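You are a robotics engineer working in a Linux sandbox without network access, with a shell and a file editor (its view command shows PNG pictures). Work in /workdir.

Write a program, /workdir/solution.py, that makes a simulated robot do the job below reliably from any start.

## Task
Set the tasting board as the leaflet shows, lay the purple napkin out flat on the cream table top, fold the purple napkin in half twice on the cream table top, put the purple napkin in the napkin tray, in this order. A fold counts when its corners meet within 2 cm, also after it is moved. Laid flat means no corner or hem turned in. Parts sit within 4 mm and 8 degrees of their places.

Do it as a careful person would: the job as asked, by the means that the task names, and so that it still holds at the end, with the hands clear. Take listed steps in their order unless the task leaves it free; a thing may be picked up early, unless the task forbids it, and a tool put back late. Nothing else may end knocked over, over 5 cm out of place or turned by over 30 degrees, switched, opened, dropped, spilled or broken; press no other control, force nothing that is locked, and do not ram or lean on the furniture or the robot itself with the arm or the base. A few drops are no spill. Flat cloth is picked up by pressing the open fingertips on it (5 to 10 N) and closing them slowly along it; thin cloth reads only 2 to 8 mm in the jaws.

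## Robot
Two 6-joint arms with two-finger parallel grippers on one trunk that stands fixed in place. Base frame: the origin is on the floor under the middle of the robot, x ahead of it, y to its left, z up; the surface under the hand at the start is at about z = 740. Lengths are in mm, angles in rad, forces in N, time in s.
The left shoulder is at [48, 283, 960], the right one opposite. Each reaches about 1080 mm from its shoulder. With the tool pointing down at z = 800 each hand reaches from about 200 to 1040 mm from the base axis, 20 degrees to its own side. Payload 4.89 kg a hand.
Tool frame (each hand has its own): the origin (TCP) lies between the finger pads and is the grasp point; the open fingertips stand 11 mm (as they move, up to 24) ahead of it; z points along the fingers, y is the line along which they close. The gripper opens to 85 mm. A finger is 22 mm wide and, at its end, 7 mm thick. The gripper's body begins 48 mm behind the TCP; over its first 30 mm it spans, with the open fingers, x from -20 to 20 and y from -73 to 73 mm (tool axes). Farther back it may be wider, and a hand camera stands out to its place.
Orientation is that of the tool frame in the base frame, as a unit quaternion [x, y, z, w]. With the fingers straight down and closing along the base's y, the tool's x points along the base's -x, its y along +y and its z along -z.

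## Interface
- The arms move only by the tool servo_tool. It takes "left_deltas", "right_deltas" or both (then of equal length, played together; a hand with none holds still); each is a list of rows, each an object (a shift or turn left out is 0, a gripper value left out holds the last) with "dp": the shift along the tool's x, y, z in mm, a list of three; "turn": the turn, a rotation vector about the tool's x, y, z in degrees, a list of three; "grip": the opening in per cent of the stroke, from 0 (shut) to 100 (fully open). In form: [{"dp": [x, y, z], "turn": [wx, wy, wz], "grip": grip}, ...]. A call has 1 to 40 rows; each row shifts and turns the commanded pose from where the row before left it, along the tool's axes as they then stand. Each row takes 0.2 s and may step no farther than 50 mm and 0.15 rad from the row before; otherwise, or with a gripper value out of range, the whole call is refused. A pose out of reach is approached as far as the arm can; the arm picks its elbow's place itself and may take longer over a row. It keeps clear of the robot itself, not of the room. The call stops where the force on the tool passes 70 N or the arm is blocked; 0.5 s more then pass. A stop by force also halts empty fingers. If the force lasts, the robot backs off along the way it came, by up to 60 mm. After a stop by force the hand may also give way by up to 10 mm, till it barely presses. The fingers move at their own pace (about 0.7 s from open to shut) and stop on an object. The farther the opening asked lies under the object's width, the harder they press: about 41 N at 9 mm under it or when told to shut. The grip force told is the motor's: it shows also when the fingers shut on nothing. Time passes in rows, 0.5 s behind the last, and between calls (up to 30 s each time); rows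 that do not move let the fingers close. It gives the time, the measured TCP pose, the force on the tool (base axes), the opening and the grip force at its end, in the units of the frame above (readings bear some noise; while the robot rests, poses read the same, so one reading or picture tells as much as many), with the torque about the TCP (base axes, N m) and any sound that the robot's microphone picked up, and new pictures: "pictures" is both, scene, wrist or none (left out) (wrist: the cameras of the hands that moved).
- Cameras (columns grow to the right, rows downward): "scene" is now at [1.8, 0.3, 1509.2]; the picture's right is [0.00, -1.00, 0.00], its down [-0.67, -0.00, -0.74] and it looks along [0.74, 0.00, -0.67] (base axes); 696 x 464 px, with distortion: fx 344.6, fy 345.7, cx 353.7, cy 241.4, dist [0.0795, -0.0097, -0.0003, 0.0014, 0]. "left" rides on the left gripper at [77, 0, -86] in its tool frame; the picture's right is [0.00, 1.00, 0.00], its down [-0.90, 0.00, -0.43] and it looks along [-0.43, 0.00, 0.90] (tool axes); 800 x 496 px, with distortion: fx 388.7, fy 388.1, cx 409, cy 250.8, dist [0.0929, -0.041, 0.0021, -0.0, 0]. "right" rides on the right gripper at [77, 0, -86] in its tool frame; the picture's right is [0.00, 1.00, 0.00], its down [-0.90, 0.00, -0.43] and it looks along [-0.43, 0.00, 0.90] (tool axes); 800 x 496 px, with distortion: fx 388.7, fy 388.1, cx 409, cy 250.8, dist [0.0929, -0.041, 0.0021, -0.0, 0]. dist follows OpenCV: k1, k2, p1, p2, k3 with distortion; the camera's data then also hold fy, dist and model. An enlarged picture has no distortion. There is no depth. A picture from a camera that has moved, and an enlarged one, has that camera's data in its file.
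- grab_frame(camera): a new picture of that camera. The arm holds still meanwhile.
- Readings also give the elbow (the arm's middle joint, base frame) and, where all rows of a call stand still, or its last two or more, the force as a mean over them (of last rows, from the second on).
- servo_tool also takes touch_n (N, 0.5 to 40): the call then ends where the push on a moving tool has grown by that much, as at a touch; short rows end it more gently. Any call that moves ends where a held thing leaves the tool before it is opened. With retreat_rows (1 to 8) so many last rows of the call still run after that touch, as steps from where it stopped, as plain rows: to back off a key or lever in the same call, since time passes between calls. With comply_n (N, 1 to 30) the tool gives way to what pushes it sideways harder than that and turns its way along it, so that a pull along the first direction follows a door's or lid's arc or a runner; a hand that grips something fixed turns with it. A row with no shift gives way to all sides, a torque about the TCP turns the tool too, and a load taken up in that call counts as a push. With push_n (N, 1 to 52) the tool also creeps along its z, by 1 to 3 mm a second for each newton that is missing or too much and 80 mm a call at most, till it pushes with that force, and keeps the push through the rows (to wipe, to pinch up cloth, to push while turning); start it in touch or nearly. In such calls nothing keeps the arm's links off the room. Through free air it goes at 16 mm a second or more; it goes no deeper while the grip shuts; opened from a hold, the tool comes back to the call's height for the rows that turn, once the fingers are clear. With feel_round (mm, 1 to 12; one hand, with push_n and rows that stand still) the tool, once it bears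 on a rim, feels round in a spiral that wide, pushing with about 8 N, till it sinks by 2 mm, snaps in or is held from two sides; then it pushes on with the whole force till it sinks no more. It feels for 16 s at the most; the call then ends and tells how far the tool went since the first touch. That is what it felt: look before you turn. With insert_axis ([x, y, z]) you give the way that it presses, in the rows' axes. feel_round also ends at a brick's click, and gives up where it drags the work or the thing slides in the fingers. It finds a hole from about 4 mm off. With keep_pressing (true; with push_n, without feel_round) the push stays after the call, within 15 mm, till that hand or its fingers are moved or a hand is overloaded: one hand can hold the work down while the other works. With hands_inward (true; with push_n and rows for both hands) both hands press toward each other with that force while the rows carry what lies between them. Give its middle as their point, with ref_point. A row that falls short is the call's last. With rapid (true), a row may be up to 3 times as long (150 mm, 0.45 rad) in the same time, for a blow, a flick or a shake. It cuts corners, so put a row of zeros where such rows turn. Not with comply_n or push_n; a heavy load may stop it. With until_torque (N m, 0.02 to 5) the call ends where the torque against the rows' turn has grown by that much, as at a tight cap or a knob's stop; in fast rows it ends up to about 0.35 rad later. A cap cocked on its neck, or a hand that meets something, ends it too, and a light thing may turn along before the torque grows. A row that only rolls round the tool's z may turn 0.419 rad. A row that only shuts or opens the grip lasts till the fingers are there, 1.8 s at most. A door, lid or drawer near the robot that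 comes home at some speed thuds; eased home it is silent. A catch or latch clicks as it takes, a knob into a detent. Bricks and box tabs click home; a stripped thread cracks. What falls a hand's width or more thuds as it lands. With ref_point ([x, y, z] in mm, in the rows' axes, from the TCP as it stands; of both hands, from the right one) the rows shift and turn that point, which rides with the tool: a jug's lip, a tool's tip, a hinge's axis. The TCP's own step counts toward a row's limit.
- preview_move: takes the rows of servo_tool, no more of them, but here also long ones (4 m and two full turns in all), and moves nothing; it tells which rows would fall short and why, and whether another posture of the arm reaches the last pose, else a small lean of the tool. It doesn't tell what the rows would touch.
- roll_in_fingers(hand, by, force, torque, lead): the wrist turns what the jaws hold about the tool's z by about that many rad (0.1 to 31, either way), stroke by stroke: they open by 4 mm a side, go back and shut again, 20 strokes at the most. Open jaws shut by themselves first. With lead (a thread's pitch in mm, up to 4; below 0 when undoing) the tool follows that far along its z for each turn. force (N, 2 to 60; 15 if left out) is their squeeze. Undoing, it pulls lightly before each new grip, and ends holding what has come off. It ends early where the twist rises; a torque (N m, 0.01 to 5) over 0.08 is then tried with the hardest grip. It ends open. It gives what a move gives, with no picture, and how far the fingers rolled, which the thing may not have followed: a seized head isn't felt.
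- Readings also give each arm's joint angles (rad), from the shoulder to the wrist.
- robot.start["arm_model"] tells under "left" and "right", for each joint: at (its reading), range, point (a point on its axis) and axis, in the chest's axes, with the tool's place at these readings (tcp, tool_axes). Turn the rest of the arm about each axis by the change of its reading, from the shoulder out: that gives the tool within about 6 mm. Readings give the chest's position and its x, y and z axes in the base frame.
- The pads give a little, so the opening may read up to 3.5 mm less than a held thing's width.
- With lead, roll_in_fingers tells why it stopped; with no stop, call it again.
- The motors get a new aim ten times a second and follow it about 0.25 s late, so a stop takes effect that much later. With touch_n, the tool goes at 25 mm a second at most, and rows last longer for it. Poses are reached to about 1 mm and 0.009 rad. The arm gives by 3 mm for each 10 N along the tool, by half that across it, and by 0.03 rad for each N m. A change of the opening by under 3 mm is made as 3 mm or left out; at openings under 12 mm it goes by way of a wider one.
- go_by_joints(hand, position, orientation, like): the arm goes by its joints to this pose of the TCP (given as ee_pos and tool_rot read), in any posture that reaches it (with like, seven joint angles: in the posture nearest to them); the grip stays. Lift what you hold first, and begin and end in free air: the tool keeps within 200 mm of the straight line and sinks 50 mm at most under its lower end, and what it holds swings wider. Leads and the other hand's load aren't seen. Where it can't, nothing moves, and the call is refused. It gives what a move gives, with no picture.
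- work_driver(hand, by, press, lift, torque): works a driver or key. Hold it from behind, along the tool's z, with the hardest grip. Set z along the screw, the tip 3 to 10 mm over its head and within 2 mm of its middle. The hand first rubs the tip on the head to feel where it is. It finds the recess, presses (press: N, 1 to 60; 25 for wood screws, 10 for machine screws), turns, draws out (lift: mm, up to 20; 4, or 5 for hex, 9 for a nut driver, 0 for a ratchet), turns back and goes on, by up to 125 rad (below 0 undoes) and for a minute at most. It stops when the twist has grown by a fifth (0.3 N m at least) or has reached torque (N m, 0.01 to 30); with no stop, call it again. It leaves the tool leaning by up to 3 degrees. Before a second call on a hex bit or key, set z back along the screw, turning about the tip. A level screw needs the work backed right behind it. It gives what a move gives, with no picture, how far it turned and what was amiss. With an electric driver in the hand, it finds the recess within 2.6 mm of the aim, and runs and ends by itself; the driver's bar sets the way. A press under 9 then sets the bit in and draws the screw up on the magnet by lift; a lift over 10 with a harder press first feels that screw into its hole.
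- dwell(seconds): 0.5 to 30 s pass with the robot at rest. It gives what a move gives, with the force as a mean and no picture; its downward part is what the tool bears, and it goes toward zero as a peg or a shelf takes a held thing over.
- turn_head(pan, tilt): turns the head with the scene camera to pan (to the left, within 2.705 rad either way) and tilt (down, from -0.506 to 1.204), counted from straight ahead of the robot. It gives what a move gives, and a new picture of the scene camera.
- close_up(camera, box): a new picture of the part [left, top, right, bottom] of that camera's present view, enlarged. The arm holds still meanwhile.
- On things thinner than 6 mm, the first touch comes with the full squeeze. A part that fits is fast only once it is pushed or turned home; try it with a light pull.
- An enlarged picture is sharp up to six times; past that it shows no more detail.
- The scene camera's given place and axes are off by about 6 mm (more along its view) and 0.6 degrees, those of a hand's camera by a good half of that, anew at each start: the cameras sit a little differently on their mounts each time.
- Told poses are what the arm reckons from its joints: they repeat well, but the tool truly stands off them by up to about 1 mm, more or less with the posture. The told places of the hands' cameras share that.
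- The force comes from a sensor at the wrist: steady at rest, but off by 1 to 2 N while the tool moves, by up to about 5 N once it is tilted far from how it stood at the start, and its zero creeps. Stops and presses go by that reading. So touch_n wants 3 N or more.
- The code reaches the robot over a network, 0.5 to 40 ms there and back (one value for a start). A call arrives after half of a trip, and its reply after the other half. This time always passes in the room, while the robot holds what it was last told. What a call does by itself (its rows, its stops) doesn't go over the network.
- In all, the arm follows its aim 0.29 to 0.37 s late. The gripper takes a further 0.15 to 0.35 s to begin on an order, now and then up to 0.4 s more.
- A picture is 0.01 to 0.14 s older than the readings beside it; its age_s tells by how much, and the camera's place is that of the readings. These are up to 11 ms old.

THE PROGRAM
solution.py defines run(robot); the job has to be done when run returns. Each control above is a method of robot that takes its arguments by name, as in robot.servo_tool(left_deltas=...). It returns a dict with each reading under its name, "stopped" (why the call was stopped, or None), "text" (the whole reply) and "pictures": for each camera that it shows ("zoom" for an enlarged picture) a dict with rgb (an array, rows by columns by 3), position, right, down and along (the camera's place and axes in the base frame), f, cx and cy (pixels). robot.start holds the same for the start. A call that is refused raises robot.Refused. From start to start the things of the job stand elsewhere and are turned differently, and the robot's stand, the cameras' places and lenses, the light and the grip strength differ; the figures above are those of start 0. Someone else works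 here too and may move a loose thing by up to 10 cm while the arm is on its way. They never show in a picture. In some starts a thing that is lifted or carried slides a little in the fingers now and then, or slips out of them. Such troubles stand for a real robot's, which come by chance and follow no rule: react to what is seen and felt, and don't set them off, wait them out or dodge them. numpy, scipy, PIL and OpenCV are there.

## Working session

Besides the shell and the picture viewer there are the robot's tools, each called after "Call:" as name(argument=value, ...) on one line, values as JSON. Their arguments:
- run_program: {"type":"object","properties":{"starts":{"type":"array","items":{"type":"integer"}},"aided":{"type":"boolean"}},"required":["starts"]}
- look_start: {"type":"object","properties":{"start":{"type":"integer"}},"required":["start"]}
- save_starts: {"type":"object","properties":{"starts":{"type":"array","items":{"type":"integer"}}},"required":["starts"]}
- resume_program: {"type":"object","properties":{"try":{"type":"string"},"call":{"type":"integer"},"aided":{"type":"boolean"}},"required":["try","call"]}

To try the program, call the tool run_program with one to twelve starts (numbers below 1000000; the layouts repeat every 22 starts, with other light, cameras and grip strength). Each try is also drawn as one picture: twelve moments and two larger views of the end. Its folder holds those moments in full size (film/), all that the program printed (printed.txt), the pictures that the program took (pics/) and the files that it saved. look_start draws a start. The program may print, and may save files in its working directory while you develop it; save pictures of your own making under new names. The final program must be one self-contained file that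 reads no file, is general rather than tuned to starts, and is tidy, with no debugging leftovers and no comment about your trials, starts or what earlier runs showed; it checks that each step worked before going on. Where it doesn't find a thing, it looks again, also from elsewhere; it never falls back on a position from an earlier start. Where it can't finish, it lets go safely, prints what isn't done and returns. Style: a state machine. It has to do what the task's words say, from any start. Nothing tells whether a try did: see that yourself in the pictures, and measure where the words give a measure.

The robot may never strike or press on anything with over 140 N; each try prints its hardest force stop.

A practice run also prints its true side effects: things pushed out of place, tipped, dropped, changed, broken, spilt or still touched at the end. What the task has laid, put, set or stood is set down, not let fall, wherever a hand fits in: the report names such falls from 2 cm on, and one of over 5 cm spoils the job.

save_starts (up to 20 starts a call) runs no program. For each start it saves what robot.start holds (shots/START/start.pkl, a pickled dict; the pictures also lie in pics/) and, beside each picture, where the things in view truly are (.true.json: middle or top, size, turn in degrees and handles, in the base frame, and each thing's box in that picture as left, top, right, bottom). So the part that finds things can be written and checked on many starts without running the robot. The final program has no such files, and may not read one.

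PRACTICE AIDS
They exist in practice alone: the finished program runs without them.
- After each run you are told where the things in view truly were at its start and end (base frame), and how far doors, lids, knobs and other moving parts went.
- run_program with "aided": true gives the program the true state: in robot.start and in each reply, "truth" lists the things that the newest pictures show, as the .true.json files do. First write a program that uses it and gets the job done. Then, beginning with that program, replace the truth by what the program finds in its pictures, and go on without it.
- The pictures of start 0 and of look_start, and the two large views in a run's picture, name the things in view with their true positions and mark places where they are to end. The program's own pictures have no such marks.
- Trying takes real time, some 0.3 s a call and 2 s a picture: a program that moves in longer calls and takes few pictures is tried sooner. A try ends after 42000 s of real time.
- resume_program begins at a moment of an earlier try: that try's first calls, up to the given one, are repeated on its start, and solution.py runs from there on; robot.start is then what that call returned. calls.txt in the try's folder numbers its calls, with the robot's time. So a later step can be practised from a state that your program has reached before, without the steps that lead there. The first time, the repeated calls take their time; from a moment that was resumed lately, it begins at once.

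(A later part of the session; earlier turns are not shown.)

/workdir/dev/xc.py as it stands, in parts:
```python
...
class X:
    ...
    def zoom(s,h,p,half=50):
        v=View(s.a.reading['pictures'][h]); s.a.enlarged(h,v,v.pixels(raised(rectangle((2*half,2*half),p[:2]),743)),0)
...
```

```bash
cd /workdir; cat dev/sheet.py; cat solution.py | sed -n 1,400p
```

```text
import sys,glob,cv2,numpy as np,os
# sheet.py out cols width files...
out,cols,w=sys.argv[1],int(sys.argv[2]),int(sys.argv[3])
ims=[]
for f in sys.argv[4:]:
    im=cv2.imread(f); h=int(w*0.64)
    s=min(w/im.shape[1],h/im.shape[0]); im=cv2.resize(im,None,fx=s,fy=s,interpolation=cv2.INTER_AREA)
    c=np.zeros((h,w,3),np.uint8); c[:im.shape[0],:im.shape[1]]=im[:h,:w]
    cv2.putText(c,os.path.basename(f)[:-4],(3,14),0,0.5,(0,0,0),3); cv2.putText(c,os.path.basename(f)[:-4],(3,14),0,0.5,(0,255,255),1)
    ims.append(c)
while len(ims)%cols: ims.append(ims[0]*0)
cv2.imwrite(out,np.vstack([np.hstack(ims[i:i+cols]) for i in range(0,len(ims),cols)]))
"""Set the tasting board, then spread, fold and stow the purple napkin.

The job is a state machine: each state is a method of Job that acts, checks the outcome and returns the next state.

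  board:   survey, read_leaflet, clear_place, fetch_board, look_at_sign, set_sign, set_cup, check_board
  napkin:  make_room, inspect, spread, lay_out, press_tips, fold_once, turn_strip, fold_again, turn_square,
           pick_square, carry_to_tray, lay_in_tray, check_tray, tidy_up

After a mishap the board's states go back to survey and the napkin's to inspect, which look at things afresh.
Lengths are in mm and angles in degrees. A flat pose is (x, y, yaw) in the base frame.
"""
from collections import Counter, namedtuple
from itertools import permutations, product

import cv2
import numpy as np
from scipy.ndimage import gaussian_filter1d
from scipy.spatial.transform import Rotation

HANDS = ("left", "right")
SIDE = {"left": 1, "right": -1}
COLOURS = ("green", "blue", "yellow", "red")
AHEAD, LEFT, UP = np.array([1.0, 0.0]), np.array([0.0, 1.0]), np.array([0.0, 0.0, 1.0])

TABLE = 740.0
TABLE_SIZE = (580.0, 1340.0)
BOARD_SIZE, BOARD_TOP, SEAT_DEPTH = (300.0, 90.0), TABLE + 22, 10.0
SEATS = (-112.5, -37.5, 37.5, 112.5)      # along the board, from the left with its slots at the back
WELL_LINE, SLOT_LINE = -12.0, 33.4        # across the board
SLOT_SIZE = (42.0, 6.0)
HOLDER_SIZE, HOLDER_FLOOR = (240.0, 50.0), TABLE + 8
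SIGN_SIZE, SIGN_HEIGHT = (40.0, 5.0), 60.0
CUP_RADIUS, CUP_HEIGHT = 24.0, 38.0
TRAY_SIZE, TRAY_FLOOR, TRAY_TOP = (210.0, 210.0), TABLE + 5, TABLE + 20
NAPKIN, HALF_NAPKIN = 290.0, 145.0

STEPS = SET, SPREAD, FOLD, STOW = ("set the tasting board", "lay the napkin flat", "fold the napkin twice",
                                   "put the napkin in the tray")


class Stuck(Exception):
    """A step cannot be done."""


# ------------------------------------------------------------------ plane geometry

def length(v):
    return np.linalg.norm(v, axis=-1)


def unit(v):
    return np.asarray(v, float) / (length(v)[..., None] + 1e-9)


def heading(v):
    v = np.asarray(v, float)
    return np.degrees(np.arctan2(v[..., 1], v[..., 0]))


def along(angle):
    return np.stack([np.cos(np.radians(angle)), np.sin(np.radians(angle))], -1)


def wrap(angle, period=360):
    return (angle + period / 2) % period - period / 2


def nearest(angle, wish, period=180):
    """The equivalent of the angle that lies nearest to the wished one."""
    return wish + wrap(angle - wish, period)


def turned(points, angle):
    """Points (2-D or 3-D) turned about the vertical."""
    out = np.array(points, float)
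    c, s = along(angle)
    out[..., :2] = out[..., :2] @ np.array([[c, s], [-s, c]])
    return out


def placed(points, pose):
    """Points of a thing's own frame in the base frame."""
    out = turned(points, pose[2])
    out[..., :2] += pose[:2]
    return out


def local(points, pose):
    return turned(np.asarray(points, float)[..., :2] - pose[:2], -pose[2])


def raised(points, z):
    points = np.asarray(points, float)[..., :2]
    return np.concatenate([points, np.broadcast_to(z, points.shape[:-1])[..., None]], -1)


def rectangle(size, centre=(0, 0)):
    return np.array([[1, 1], [-1, 1], [-1, -1], [1, -1]]) * np.array(size) / 2 + centre


def circle(radius, centre=(0, 0)):
    return radius * along(np.arange(0, 360, 15)) + centre


def prism(outline, low, high):
    return np.vstack([raised(outline, low), raised(outline, high)])


def traced(outline, step):
    """Evenly spaced points along a closed outline."""
    ends = np.roll(outline, -1, 0)
    return np.vstack([np.linspace(a, b, int(length(b - a) / step) + 1, endpoint=False)
                      for a, b in zip(outline, ends)])


def gap(points, pose, size):
    """Distance of points from a rectangle; negative inside it."""
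    over = np.abs(local(points, pose)) - np.array(size) / 2
    return length(np.maximum(over, 0)) + np.minimum(over.max(-1), 0)


# ------------------------------------------------------------------ seeing

HUES = {"purple": (28, 75, 0.2), "blue": (100, 150, 0.35), "green": (-158, -108, 0.24),
        "yellow": (-97, -72, 0.45), "wood": (-68, -41, 0.25), "brown": (-46, 15, 0.1),
        "red": (-22, 8, 0.55)}            # hue from, hue to, least saturation
CELL = 4.0
GRID = np.stack(np.meshgrid(np.arange(500, 1200, CELL), np.arange(-860, 860, CELL), indexing="ij"), -1)
Fit = namedtuple("Fit", "pose support count")


class View:
    """A picture with its camera. Colours are taken relative to the cream table top."""

    def __init__(self, picture, shift=0.0):
        self.origin = np.array(picture["position"], float) + shift
        self.axes = np.array([picture["right"], picture["down"], picture["along"]], float)
        self.focal = np.array([picture["f"], picture.get("fy", picture["f"])], float)
        self.middle = np.array([picture["cx"], picture["cy"]], float)
        self.lens = np.array(picture.get("dist", np.zeros(5)), float)
        raw = np.asarray(picture["rgb"], np.float32)
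        self.rgb = cv2.GaussianBlur(raw / self.cream(raw), (0, 0), 0.7)
        red, green, blue = cv2.split(np.log(self.rgb + 0.02))
        self.hue = np.degrees(np.arctan2(blue - green, red - green))
        self.saturation = np.hypot(blue - green, red - green)
        self.light, self.peak = self.rgb.min(2), self.rgb.max(2)
        self.hidden = self.robot_parts()

    def robot_parts(self):
        """Mask of what is dark grey and reaches into the picture from its border."""
        grey = np.uint8((self.peak < 0.42) & (self.saturation < 0.24))
        _, labels = cv2.connectedComponents(cv2.morphologyEx(grey, cv2.MORPH_OPEN, np.ones((7, 7))))
        border = np.r_[labels[0], labels[-1], labels[:, 0], labels[:, -1]]
        parts = cv2.dilate(np.uint8(np.isin(labels, border[border > 0])), np.ones((9, 9)))
        return parts | cv2.dilate(parts, np.ones((31, 31))) & (self.saturation < 0.4) & (self.peak < 0.72) & (self.hue > 70)

    @staticmethod
    def cream(raw):
        pixels = raw[::3, ::3].reshape(-1, 3) + 1
        red, green, blue = pixels.T
        pale = pixels[(green > 90) & (abs(red / green - 1.1) < 0.14) & (abs(blue / green - 0.86) < 0.14)]
        if len(pale) < 200:
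            return np.float32([210, 195, 165])
        low, high = np.percentile(pale[:, 1], [40, 80])
        return np.median(pale[(pale[:, 1] >= low) & (pale[:, 1] <= high)], 0)

    def pixels(self, points):
        seen = (np.asarray(points, float) - self.origin) @ self.axes.T
        x, y = (np.clip(seen[..., i] / np.maximum(seen[..., 2], 1), -1.7, 1.7) for i in (0, 1))
        k1, k2, p1, p2, k3 = self.lens
        r2 = np.minimum(x * x + y * y, 3)
        gain = 1 + k1 * r2 + k2 * r2 ** 2 + k3 * r2 ** 3
        return self.middle + self.focal * np.stack([x * gain + 2 * p1 * x * y + p2 * (r2 + 2 * x * x),
                                                    y * gain + 2 * p2 * x * y + p1 * (r2 + 2 * y * y)], -1)

    def rays(self, pixels):
        bent = (np.asarray(pixels, float).reshape(-1, 1, 2) - self.middle) / self.focal
        return unit(raised(cv2.undistortPoints(bent, np.eye(3), self.lens).reshape(-1, 2), 1.0) @ self.axes)

    def points(self, pixels, z):
        """Where the rays through these pixels reach the height z."""
        rays = self.rays(pixels)
        return self.origin + rays * ((z - self.origin[2]) / rays[:, 2])[:, None]

    @staticmethod
    def read(image, pixels, outside=0.0):
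        """Values of an image at a 2-D array of pixel places."""
        return cv2.remap(np.float32(image), np.float32(pixels), None, cv2.INTER_LINEAR, borderValue=outside)

    def visible(self, pixels):
        return self.read(self.hidden, pixels, 1.0) < 0.01

    def hide(self, points):
        """Leave the outline of these 3-D points out of all later searches."""
        hull = cv2.convexHull(np.int32(self.pixels(points)))
        cv2.fillConvexPoly(self.hidden, hull, 1)
        cv2.polylines(self.hidden, [hull], True, 1, 7)

    def mask(self, name):
        if name == "cream":
            return (self.saturation < 0.17) & (self.light > 0.55)
        low, high, least = HUES[name]
        found = (self.hue > low) & (self.hue < high) & (self.saturation > least)
        if name == "red":
            return found & ((self.peak > 0.5) | (self.saturation > 1))
        if name == "blue":
            return found & (self.light < 0.5)
        return found & (self.peak < 0.62) if name == "brown" else found

    def shows(self, name, points, slack):
        """The share of these 3-D points that have the colour within so many mm of them."""
        size = 2 * int(slack * self.focal[0] / length(points.mean(0) - self.origin)) + 1
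        pixels = self.pixels(points)[None]
        visible = self.visible(pixels)
        near = self.read(cv2.dilate(np.uint8(self.mask(name)), np.ones((size, size))), pixels)
        return near[visible].sum() / max(visible.sum(), 1)


def evidence(views, name, points, miss=-1):
    """For a 2-D array of 3-D points: 1 where the views show the colour, miss where not, 0 unseen."""
    votes = seen = 0.0
    for view in views:
        pixels = view.pixels(points)
        visible = view.visible(pixels)
        votes = votes + visible * (miss + (1 - miss) * view.read(view.mask(name), pixels))
        seen = seen + visible
    return np.float32(votes / np.maximum(seen, 1))


def best_match(chart, size, yaws, margin=16):
    """Score and pose of the rectangle that the chart's evidence fills best and exceeds least."""
    half = int(length(np.array(size)) / 2 + margin) // int(CELL) + 1
    cells = CELL * np.moveaxis(np.mgrid[-half:half + 1, -half:half + 1], 0, -1)
    matches = []
    for yaw in yaws:
        away = gap(cells, np.array([0, 0, yaw]), size)
        inside, around = away < 0, (away > 4) & (away < 4 + margin)
        kernel = np.float32(inside / inside.sum() - 0.5 * around / around.sum())
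        score = cv2.filter2D(chart, -1, kernel, borderType=cv2.BORDER_CONSTANT)
        matches.append((score.max(), np.r_[GRID.reshape(-1, 2)[score.argmax()], yaw]))
    return max(matches, key=lambda match: match[0])


def edge_offsets(view, points, tangents, span):
    """Search across an outline for the step from dark inside to light outside.

    Gives the outline's normals in the picture, the offsets of the steps in pixels, the pixels
    per mm, which points are in view and which of them have a step.
    """
    pixels = view.pixels(points)
    normals = unit(view.pixels(points + tangents) - pixels)[:, ::-1] * [1, -1]
    scale = view.focal[0] / np.maximum((points - view.origin) @ view.axes[2], 1)
    far = int(min(span * scale.max(), 40)) + 4
    steps = np.arange(-far, far + 0.1, 0.5)
    lines = pixels[:, None] + steps[:, None] * normals[:, None]
    profile = view.read(view.light, lines)
    rise = (profile[:, 4:] - profile[:, :-4]) * view.visible(lines[:, 2:-2])
    steps = steps[2:-2]
    near = np.exp(-0.5 * (steps / (span * scale[:, None] + 1)) ** 2)
    rows, best = np.arange(len(points)), np.clip((rise * near).argmax(1), 1, len(steps) - 2)
    before, peak, after = (rise[rows, best + i] for i in (-1, 0, 1))
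    offsets = steps[best] + np.clip(0.25 * (after - before) / np.maximum(2 * peak - before - after, 1e-6), -1, 1)
    visible = view.visible(pixels[None])[0]
    return normals, offsets, scale, visible, visible & (peak > 0.035)


def silhouette(view, shape, step):
    """Points and tangents along the edges that bound a convex 3-D shape in a view."""
    seen = (shape - view.origin) @ view.axes.T
    hull = shape[cv2.convexHull(np.float32(1000 * seen[:, :2] / np.maximum(seen[:, 2:], 1)),
                                returnPoints=False).ravel()]
    points, tangents = [], []
    for a, b in zip(hull, np.roll(hull, -1, 0)):
        count = int(length(b - a) / step) + 1
        points.append(a + (b - a) * (np.arange(count)[:, None] + 0.5) / count)
        tangents.append(np.tile(unit(b - a), (count, 1)))
    return np.vstack(points), np.vstack(tangents)


def fit(views, shapes, pose, spans=(12, 8, 4, 2, 1.5), free=(1, 1, 0, 1), step=4.0):
    """Move a thing, made of convex shapes darker than their surround, onto its edges in the views.

    free tells which of x, y, z and yaw may change; a change of z comes back as a fourth value.
    """
    state, free = np.array([pose[0], pose[1], 0, pose[2]], float), np.array(free, bool)
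    support = count = 0
    for span in spans:
        slopes, misses, count = [], [], 0
        for view in views:
            parts = [silhouette(view, placed(shape, state[[0, 1, 3]]) + [0, 0, state[2]], step) for shape in shapes]
            points, tangents = (np.vstack(part) for part in zip(*parts))
            normals, offsets, scale, visible, found = edge_offsets(view, points, tangents, span)
            swing = np.radians(1) * raised(turned(points[:, :2] - state[:2], 90), 0)
            moves = [view.pixels(points + move) - view.pixels(points) for move in (*np.eye(3), swing)]
            slopes.append(((np.stack(moves, 1) * normals[:, None]).sum(-1) / scale[:, None])[found])
            misses.append((offsets / scale)[found])
            count += visible.sum()
        slopes, misses, change = np.vstack(slopes)[:, free], np.concatenate(misses), np.zeros(free.sum())
        for tolerance in np.geomspace(span, span / 4, 6):
            weighted = slopes.T / (1 + ((misses - slopes @ change) / tolerance) ** 2) ** 2
            change = np.linalg.solve(weighted @ slopes + 0.3 * np.eye(len(change)), weighted @ misses)
        state[free] += change
        support = (abs(misses - slopes @ change) < (1.2 if len(views) == 1 else 3.5)).sum() / max(count, 1)
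    return Fit(state[[0, 1, 3, 2]] if free[2] else state[[0, 1, 3]], support, count)


# ------------------------------------------------------------------ finding the rigid things

BOARD_SHAPES = [prism(rectangle(BOARD_SIZE), TABLE, BOARD_TOP),
                *(raised(circle(22.5, (u, WELL_LINE)), BOARD_TOP) for u in SEATS),
                *(raised(rectangle(SLOT_SIZE, (u, SLOT_LINE)), BOARD_TOP) for u in SEATS)]
HOLDER_SHAPE = prism(rectangle(HOLDER_SIZE), TABLE, HOLDER_FLOOR)
TRAY_SHAPE = prism(rectangle(TRAY_SIZE), TABLE, TRAY_TOP)
Sign = namedtuple("Sign", "centre axes")                    # axes: along its width, out of a face, toward its top end
FINGERTIP = {"near": 9.8, "far": -10.7, "ahead": 8.9}      # the edges that the hand camera sees, in tool axes


def cup_rim(foot):
    return raised(circle(CUP_RADIUS), foot + CUP_HEIGHT)


def cup_shape(foot=TABLE):
    return np.vstack([raised(circle(19), foot), cup_rim(foot)])


def sign_shape(foot):
    return prism(rectangle(SIGN_SIZE), foot + 8, foot + SIGN_HEIGHT)


def mount_error(views, tool, rotation, opening):
    """How far a hand camera sits off its told place, in tool axes, from where it sees the open fingers.

    tool and rotation are the tool's place and orientation at the last view.
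    """
    light = cv2.resize(np.max([view.light for view in views], 0), None, fx=3, fy=3, interpolation=cv2.INTER_CUBIC)
    _, labels = cv2.connectedComponents(cv2.morphologyEx(np.uint8(light < 0.6), cv2.MORPH_OPEN, np.ones((9, 9))))
    fingers = np.uint8(np.isin(labels, labels[-1][labels[-1] > 0]))
    rows, columns = np.nonzero(cv2.morphologyEx(fingers, cv2.MORPH_GRADIENT, np.ones((3, 3))))
    rays = rotation.inv().apply(views[-1].rays((np.c_[columns, rows] - 1) / 3))
    rays = rays[rays[:, 0] > -1.02 * rays[:, 2]]
    slopes, sums = [], []
    for side in (1, -1):
        x, y, z = rays[side * rays[:, 1] > 0].T
        if len(x) < 200:
            return None
        top, tip, flank = (np.median(v[v < np.percentile(v, 0.5) + 0.005]) for v in (-x / z, side * y / z, -side * y / x))
        slopes += [[1, 0, top], [0, side, -tip], [flank, side, 0]]
        sums += [FINGERTIP["near"] + top * FINGERTIP["ahead"], opening / 2 - tip * FINGERTIP["ahead"],
                 opening / 2 + flank * FINGERTIP["far"]]
    place = np.linalg.lstsq(np.array(slopes), np.array(sums), rcond=None)[0]
    error = place - rotation.inv().apply(views[-1].origin - tool)
    return error if abs(np.array(slopes) @ place - sums).max() < 1.0 and length(error) < 28 else None


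def find_table(views):
    """Pose of the table top, with its long side across."""
    chart = evidence(views, "cream", raised(GRID, TABLE))
    xs, ys = GRID[:, 0, 0], GRID[0, :, 1]
    front = xs[np.argmax(np.cumsum(0.3 - chart[:50, abs(ys) < 400].mean(1)))] + CELL / 2
    band = chart[(xs > front + 8) & (xs < front + 300)].mean(0)
    half = int(TABLE_SIZE[1] / 2 / CELL)
    ends = np.r_[[-1] * 4, [1] * 4, np.zeros(2 * half - 7), [1] * 4, [-1] * 4]
    return np.array([front + TABLE_SIZE[0] / 2, ys[np.correlate(band, ends, "same").argmax()], 0])


def table_chart(views, name, z, table, miss=-1):
    return evidence(views, name, raised(GRID, z), miss) * (gap(GRID, table - [18, 0, 0], TABLE_SIZE) < -8)


def fit_board(views, pose, spans=(12, 8, 4, 2, 1.5)):
    """Pose of the board near the given one. A single view may misjudge its distance, so that is left free."""
    found = fit(views, BOARD_SHAPES, pose, spans)
    pose = found.pose
    if len(views) == 1:
        found = fit(views, BOARD_SHAPES, pose, (4, 2, 1.5), (1, 1, 1, 1))
        sight = views[0].axes[2]
        pose = found.pose[:3] - np.r_[sight[:2] / sight[2] * found.pose[3], 0]
    return pose if found.support > 0.45 and found.count > 80 else None


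def find_board(views, table, holder):
    chart = np.max([table_chart(views, name, BOARD_TOP - 8, table) for name in ("wood", *COLOURS)], 0)
    if holder is not None:
        chart[gap(GRID, holder, HOLDER_SIZE) < 0] *= 0.3
    score, pose = best_match(chart, BOARD_SIZE, range(0, 180, 4))
    if score < 0.4:
        return None
    pose = fit(views, BOARD_SHAPES[:1], pose).pose
    return fit_board(views, max((fit(views, BOARD_SHAPES, pose + [0, 0, turn], (4, 2)) for turn in (0, 180)),
                                key=lambda found: found.support).pose, (4, 2, 1.5))


def find_tray(views, table):
    score, pose = best_match(table_chart(views, "brown", TRAY_TOP - 8, table), TRAY_SIZE, range(0, 90, 4))
    return fit(views, [TRAY_SHAPE], pose).pose if score > 0.5 else None


def fit_holder(views, pose):
    found = fit(views, [HOLDER_SHAPE], pose)
    return found.pose if found.support > 0.35 and found.count > 30 else None
```

```bash
cd /workdir; mkdir -p /tmp/chk; for s in 20 21 440 442 443 444 447 448 449 450 453 457; do d=runs/033_start$s; echo $s $(ls $d/pics/*zoom.png | xargs -n1 basename | tr '\n' ' ') calls=$(wc -l < $d/calls.txt) $(ls $d/film | tail -1); done; head -30 runs/033_start20/calls.txt; python3 -c "
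import cv2
print(cv2.imread('runs/033_start20/film.png').shape, cv2.imread('runs/033_start20/film/11_659s.png').shape)"
```

```text
20 027_zoom.png 028_zoom.png calls=329 11_659s.png
21 027_zoom.png 028_zoom.png calls=427 11_885s.png
440 027_zoom.png 028_zoom.png calls=435 11_935s.png
442 027_zoom.png 028_zoom.png calls=361 11_777s.png
443 027_zoom.png 028_zoom.png calls=374 11_746s.png
444 027_zoom.png 028_zoom.png calls=389 11_784s.png
447 027_zoom.png 028_zoom.png calls=404 11_788s.png
448 027_zoom.png 028_zoom.png calls=362 11_714s.png
449 026_zoom.png 027_zoom.png calls=359 11_701s.png
450 027_zoom.png 028_zoom.png calls=408 11_822s.png
453 027_zoom.png 028_zoom.png calls=383 11_766s.png
457 027_zoom.png 028_zoom.png calls=362 11_751s.png
1 1.9 s servo_tool
2 4.5 s servo_tool
3 5.3 s servo_tool
4 7.1 s servo_tool
5 8.0 s servo_tool
6 10.2 s servo_tool
7 11.0 s servo_tool
8 12.8 s servo_tool
9 13.7 s servo_tool
10 17.0 s servo_tool
11 18.6 s servo_tool
12 19.4 s servo_tool
13 21.2 s servo_tool
14 22.1 s servo_tool
15 24.3 s servo_tool
16 25.1 s servo_tool
17 26.9 s servo_tool
18 27.8 s servo_tool
19 33.1 s servo_tool
20 33.1 s grab_frame
21 33.2 s close_up
22 33.2 s close_up
23 35.5 s servo_tool
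24 36.4 s servo_tool
25 37.9 s servo_tool
26 39.7 s servo_tool
27 41.9 s servo_tool
28 42.9 s servo_tool
29 45.0 s servo_tool
30 46.2 s servo_tool
(1000, 1280, 3) (400, 640, 3)
```

View /workdir/runs/033_start20/film.png

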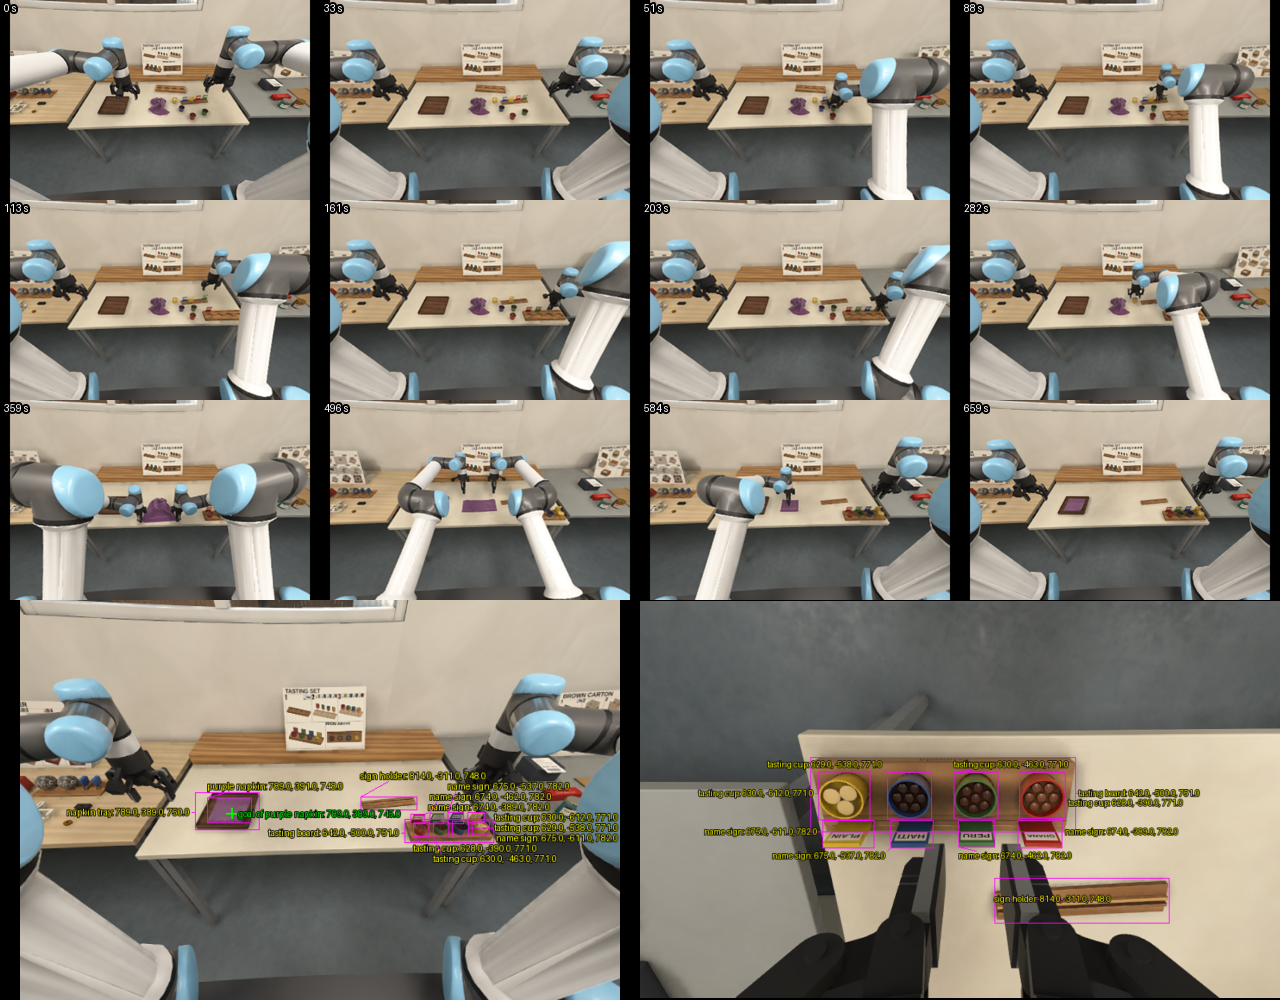

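```bash
cd /workdir; cat > /tmp/chk/board.py <<'E'
import glob, cv2, numpy as np, json, os, sys
rows=[]
for s in [20,21,440,442,443,444,447,448,449,450,453,457]:
    d=f'runs/033_start{s}'
    z=sorted(glob.glob(d+'/pics/*zoom.png'))
    a=cv2.imread(z[0]); b=cv2.imread(z[1])
    f=cv2.imread(d+'/film.png')
    end=f[600:1000,640:1280]
    sc=cv2.imread(sorted(glob.glob(d+'/film/11_*.png'))[0])
    sc=sc[190:270,380:540]
    def fit(im,h=260):
        k=h/im.shape[0]; return cv2.resize(im,None,fx=k,fy=k,interpolation=cv2.INTER_CUBIC)[:h]
    row=np.hstack([fit(a),fit(sc),fit(end)])
    c=np.zeros((260,1400,3),np.uint8); c[:,:min(1400,row.shape[1])]=row[:,:1400]
    cv2.putText(c,str(s),(3,20),0,0.7,(0,0,255),2)
    rows.append(c)
for i in range(3): cv2.imwrite(f'/tmp/chk/board{i}.png',np.vstack(rows[4*i:4*i+4]))
E
python3 /tmp/chk/board.py
```

```text
(no output)
```

View /tmp/chk/board0.png

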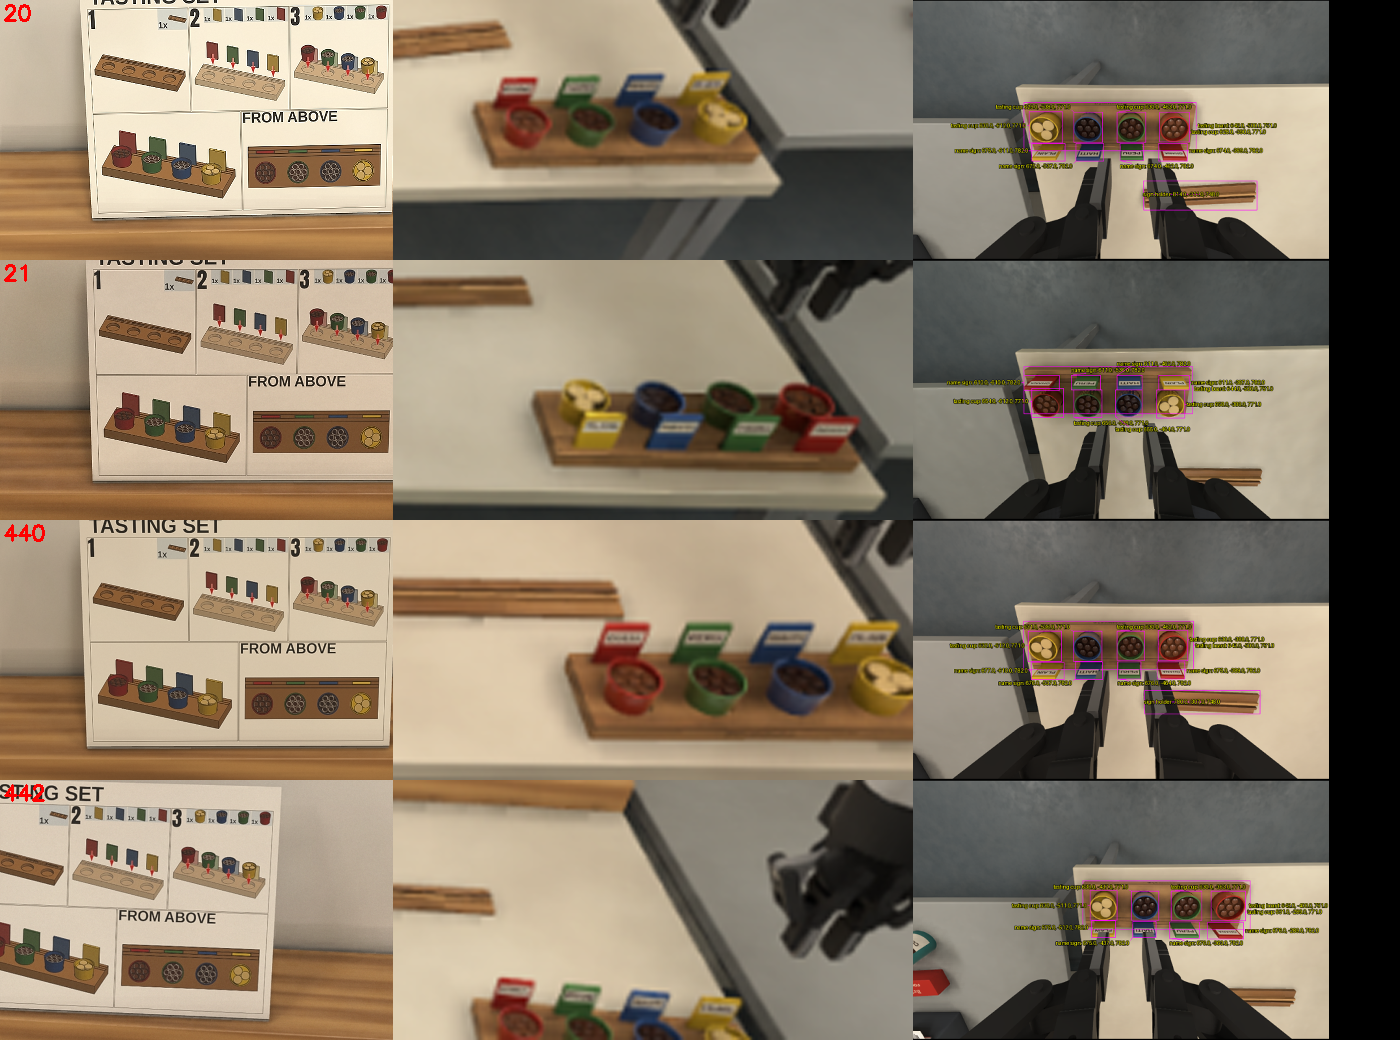

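View /tmp/chk/board1.png

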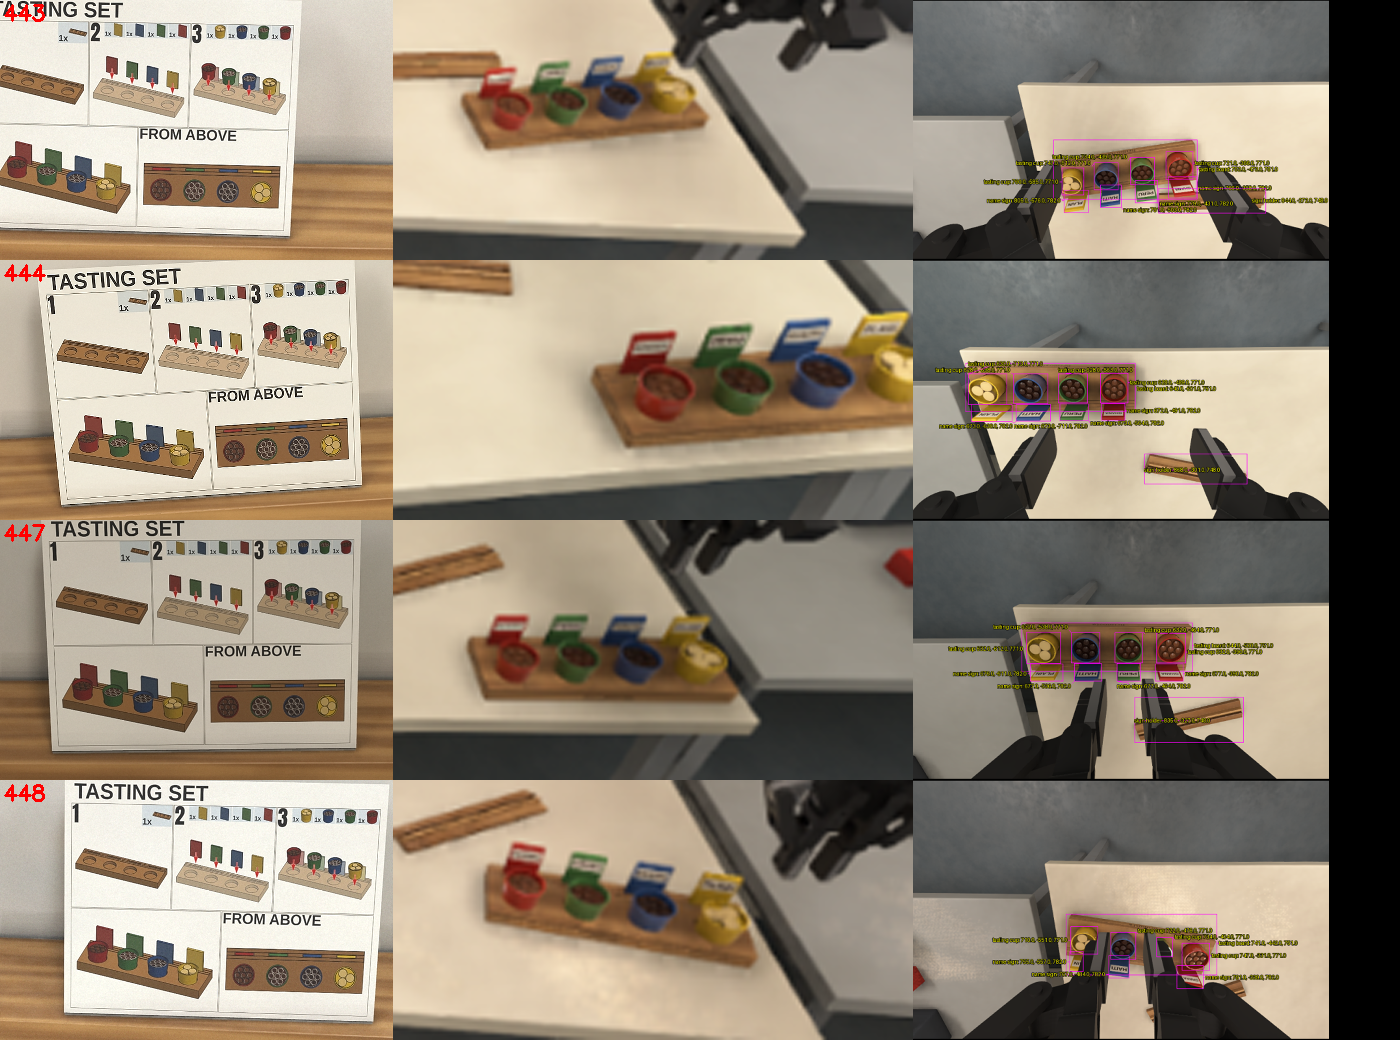

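View /tmp/chk/board2.png

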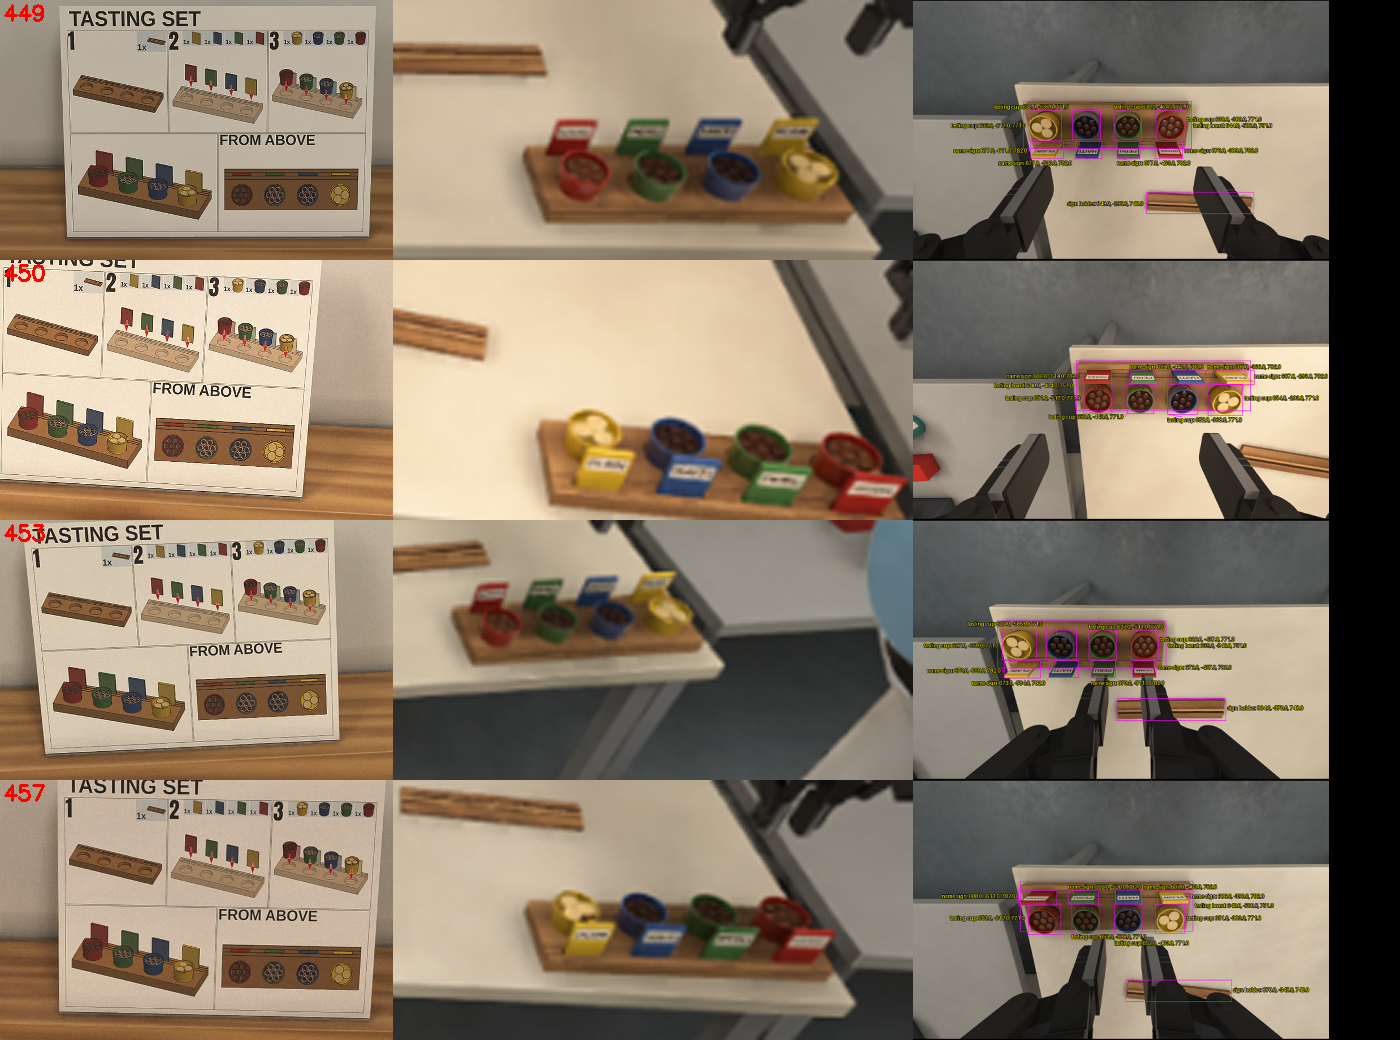

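```bash
cd /workdir; grep -n "^class \|^def \|    def " solution.py | sed -n 60,260p
```

```text
578:    def near(self):
582:    def far(self):
586:    def depths(self):
590:    def widths(self):
593:    def misfit(self, depth, width):
596:    def folded_to(self, depth, width):
602:def table_front(view, guess, y):
615:def cloth_outline(view, around, z=TABLE + 2):
636:def far_edge(view, tip, side):
646:def in_full_view(view, outline, z):
651:def straight_part(points):
659:def crossing(first, second):
665:def four_sided(outline):
675:def near_hem(outline):
694:def inward(outline, tip):
713:class Pose(namedtuple("Pose", "tip yaw lean")):
720:    def rotation(self):
725:    def axis(self):
729:    def at(self, place=None, z=None):
732:    def toward(self, other, share):
736:def hand_pose(place, z, yaw=0.0, lean=(0, 0)):
740:def pose_of(hand, tip, rotation):
748:def overreach(hand, pose):
758:def within_reach(hand, pose):
768:def fingers_ahead(opening):
773:def hand_points(pose, opening):
782:def clearance(points, blocks):
792:def other(hand):
796:class Arms:
799:    def __init__(self, robot):
804:    def pose(self, hand):
808:    def width(self, hand):
811:    def holds(self, hand, least, most):
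814:    def servo(self, rows, **options):
821:    def follow(self, paths, step=48.0, grip=None, **options):
841:    def move(self, hand, *poses, **options):
844:    def reach(self, hand, pose, force):
848:    def settle(self, hand, pose, slack=1.8):
854:    def travel(self, goals, height=FREE_HEIGHT, **options):
856:        def high(hand, pose):
863:    def home(hand):
866:    def park(self, *hands):
871:    def grip(self, hand, opening):
874:    def view(self, hand, picture):
877:    def picture(self, camera):
883:    def look(self, hand):
886:    def enlarged(self, camera, view, pixels, margin):
902:def board_hands(way, hold, lift=0.0):
912:def board_way(start, end, count=10):
916:def strain(way, hold, blocks, lift=0.0):
926:def board_room(board, blocks, table):
933:def plan_slide(board, blocks, table, holds, carry):
935:    def cost(pose):
953:def plan_drag(board, blocks, table):
974:class Pinch(namedtuple("Pinch", "closing pointing place")):
978:    def width(self):
981:    def on(self, sign):
988:    def room(self, sign, blocks):
1000:def flat_and_upright(place, way):
1007:def edge_pinches(sign):
1017:def face_pinches(sign):
1025:def plan_raising(sign, blocks, spots):
1041:def found(things):
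1045:class Scene:
1050:    def __init__(self, arms):
1058:    def look_round(self, hand, shift=0.0):
1072:    def survey(self):
1081:    def take_stock(self, views):
1104:    def seat(self, seat, line):
1107:    def hide_signs(self, views):
1114:    def hide_cups(self, views):
1121:    def blocks(self, *without):
1141:    def height_over(self, points, margin, *without):
1146:    def free_spots(self, near, room, blocks):
1154:    def see_board(self, hand):
1165:    def search_board(self):
1177:    def missing_parts(self):
1192:    def see_holder(self, hand):
1201:    def see_sign(self, hand, colour):
1209:    def see_stray(self, colour):
1220:    def see_cup(self, hand, colour):
1229:    def see_front(self):
1239:    def see_napkin(self, around=None, z=TABLE + 2):
1258:    def see_drag(self, hand, expected):
1263:    def see_tray(self, hand):
1272:class BoardWork:
1278:    def survey(self):
1283:    def read_leaflet(self):
1300:    def next_on_board(self):
1310:    def board_at_hand(self):
1314:    def board_place(self):
1326:    def clear_place(self):
1346:    def take_board(self, hold):
1366:    def usable_holds(self):
1372:    def fetch_board(self):
1392:    def slide_board(self):
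1407:    def drag_board(self):
1424:    def carry(self, target, hanging, margin, name):
1433:    def lead(self, path, step):
1438:    def lower(self, pose, above, force=4, step=2.5):
1446:    def sink(self, seated, nudges):
1456:    def feel_top(self, beside):
1466:    def over_seat(self, seated, hanging, margin, name):
1476:    def let_go(self, opening, rise, hand="right"):
1481:    def set_down(self, hand):
1488:    def lost(self):
1493:    def best_grip(self, place, z, yaws, opening, name):
1505:    def take_cup(self, colour):
1524:    def next_sign(self):
1529:    def look_at_sign(self):
1540:    def recover_sign(self):
1558:    def shift_sign(self, start, end, width, name):
1571:    def set_sign(self):
1587:        def in_slot(aside=0.0):
1603:    def insert_sign(self, seat, beside):
1616:    def set_cup(self):
1625:        def in_well():
1636:    def insert_cup(self, seated):
1649:    def straighten_sign(self, seat):
1660:    def check_board(self):
1683:def kept_apart(paths):
1693:class Fingers:
1703:    def __init__(self, arms):
1707:    def shove(self, paths, opening):
1720:    def press(self, paths):
1728:    def rise(self, hands):
1736:    def pointing(self, hand, place, z, lean):
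1741:    def scoop(self, front, ys, layers):
1748:        def pose(hand, x, z, opening):
1754:        def go(way, opening, step):
1769:    def holding(self, hands):
1772:    def lead(self, paths, step):
1777:    def arcs(self, starts, ends, z, peak):
1783:    def let_go(self, hands, way, sweep):
1787:        def drawn(steps):
1795:def room_beside(table, lane, pose, size):
1801:def plan_room(scene):
1821:class NapkinWork:
1824:    def make_room(self):
1837:    def move_holder(self, goal):
1859:    def inspect(self):
1886:    def put_down(self):
1907:    def slide(self, shift, turn=0.0):
1926:    def draw_back(self):
1936:    def bring_to_edge(self, overhang, y):
1955:    def spread(self):
1973:    def press_tips(self):
1982:    def turn_sheet(self):
1988:    def straighten_hem(self):
2003:    def lay_out(self):
2029:    def fold(self, layers, y):
2055:    def fold_once(self):
2058:    def strip_place(self):
2063:    def turn_strip(self):
2070:    def fold_again(self):
2076:    def turn_square(self):
2084:    def pick_square(self):
2099:    def over_tray(self, ahead, z, lean, aside=0.0):
2105:    def carry_to_tray(self):
2116:    def lay_in_tray(self):
2124:    def check_tray(self):
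2144:    def tidy_up(self):
2152:class Job(BoardWork, NapkinWork):
2155:    def __init__(self, robot):
2164:    def count(self, aim, most):
2170:    def withdraw(self):
2178:def run(robot):
```

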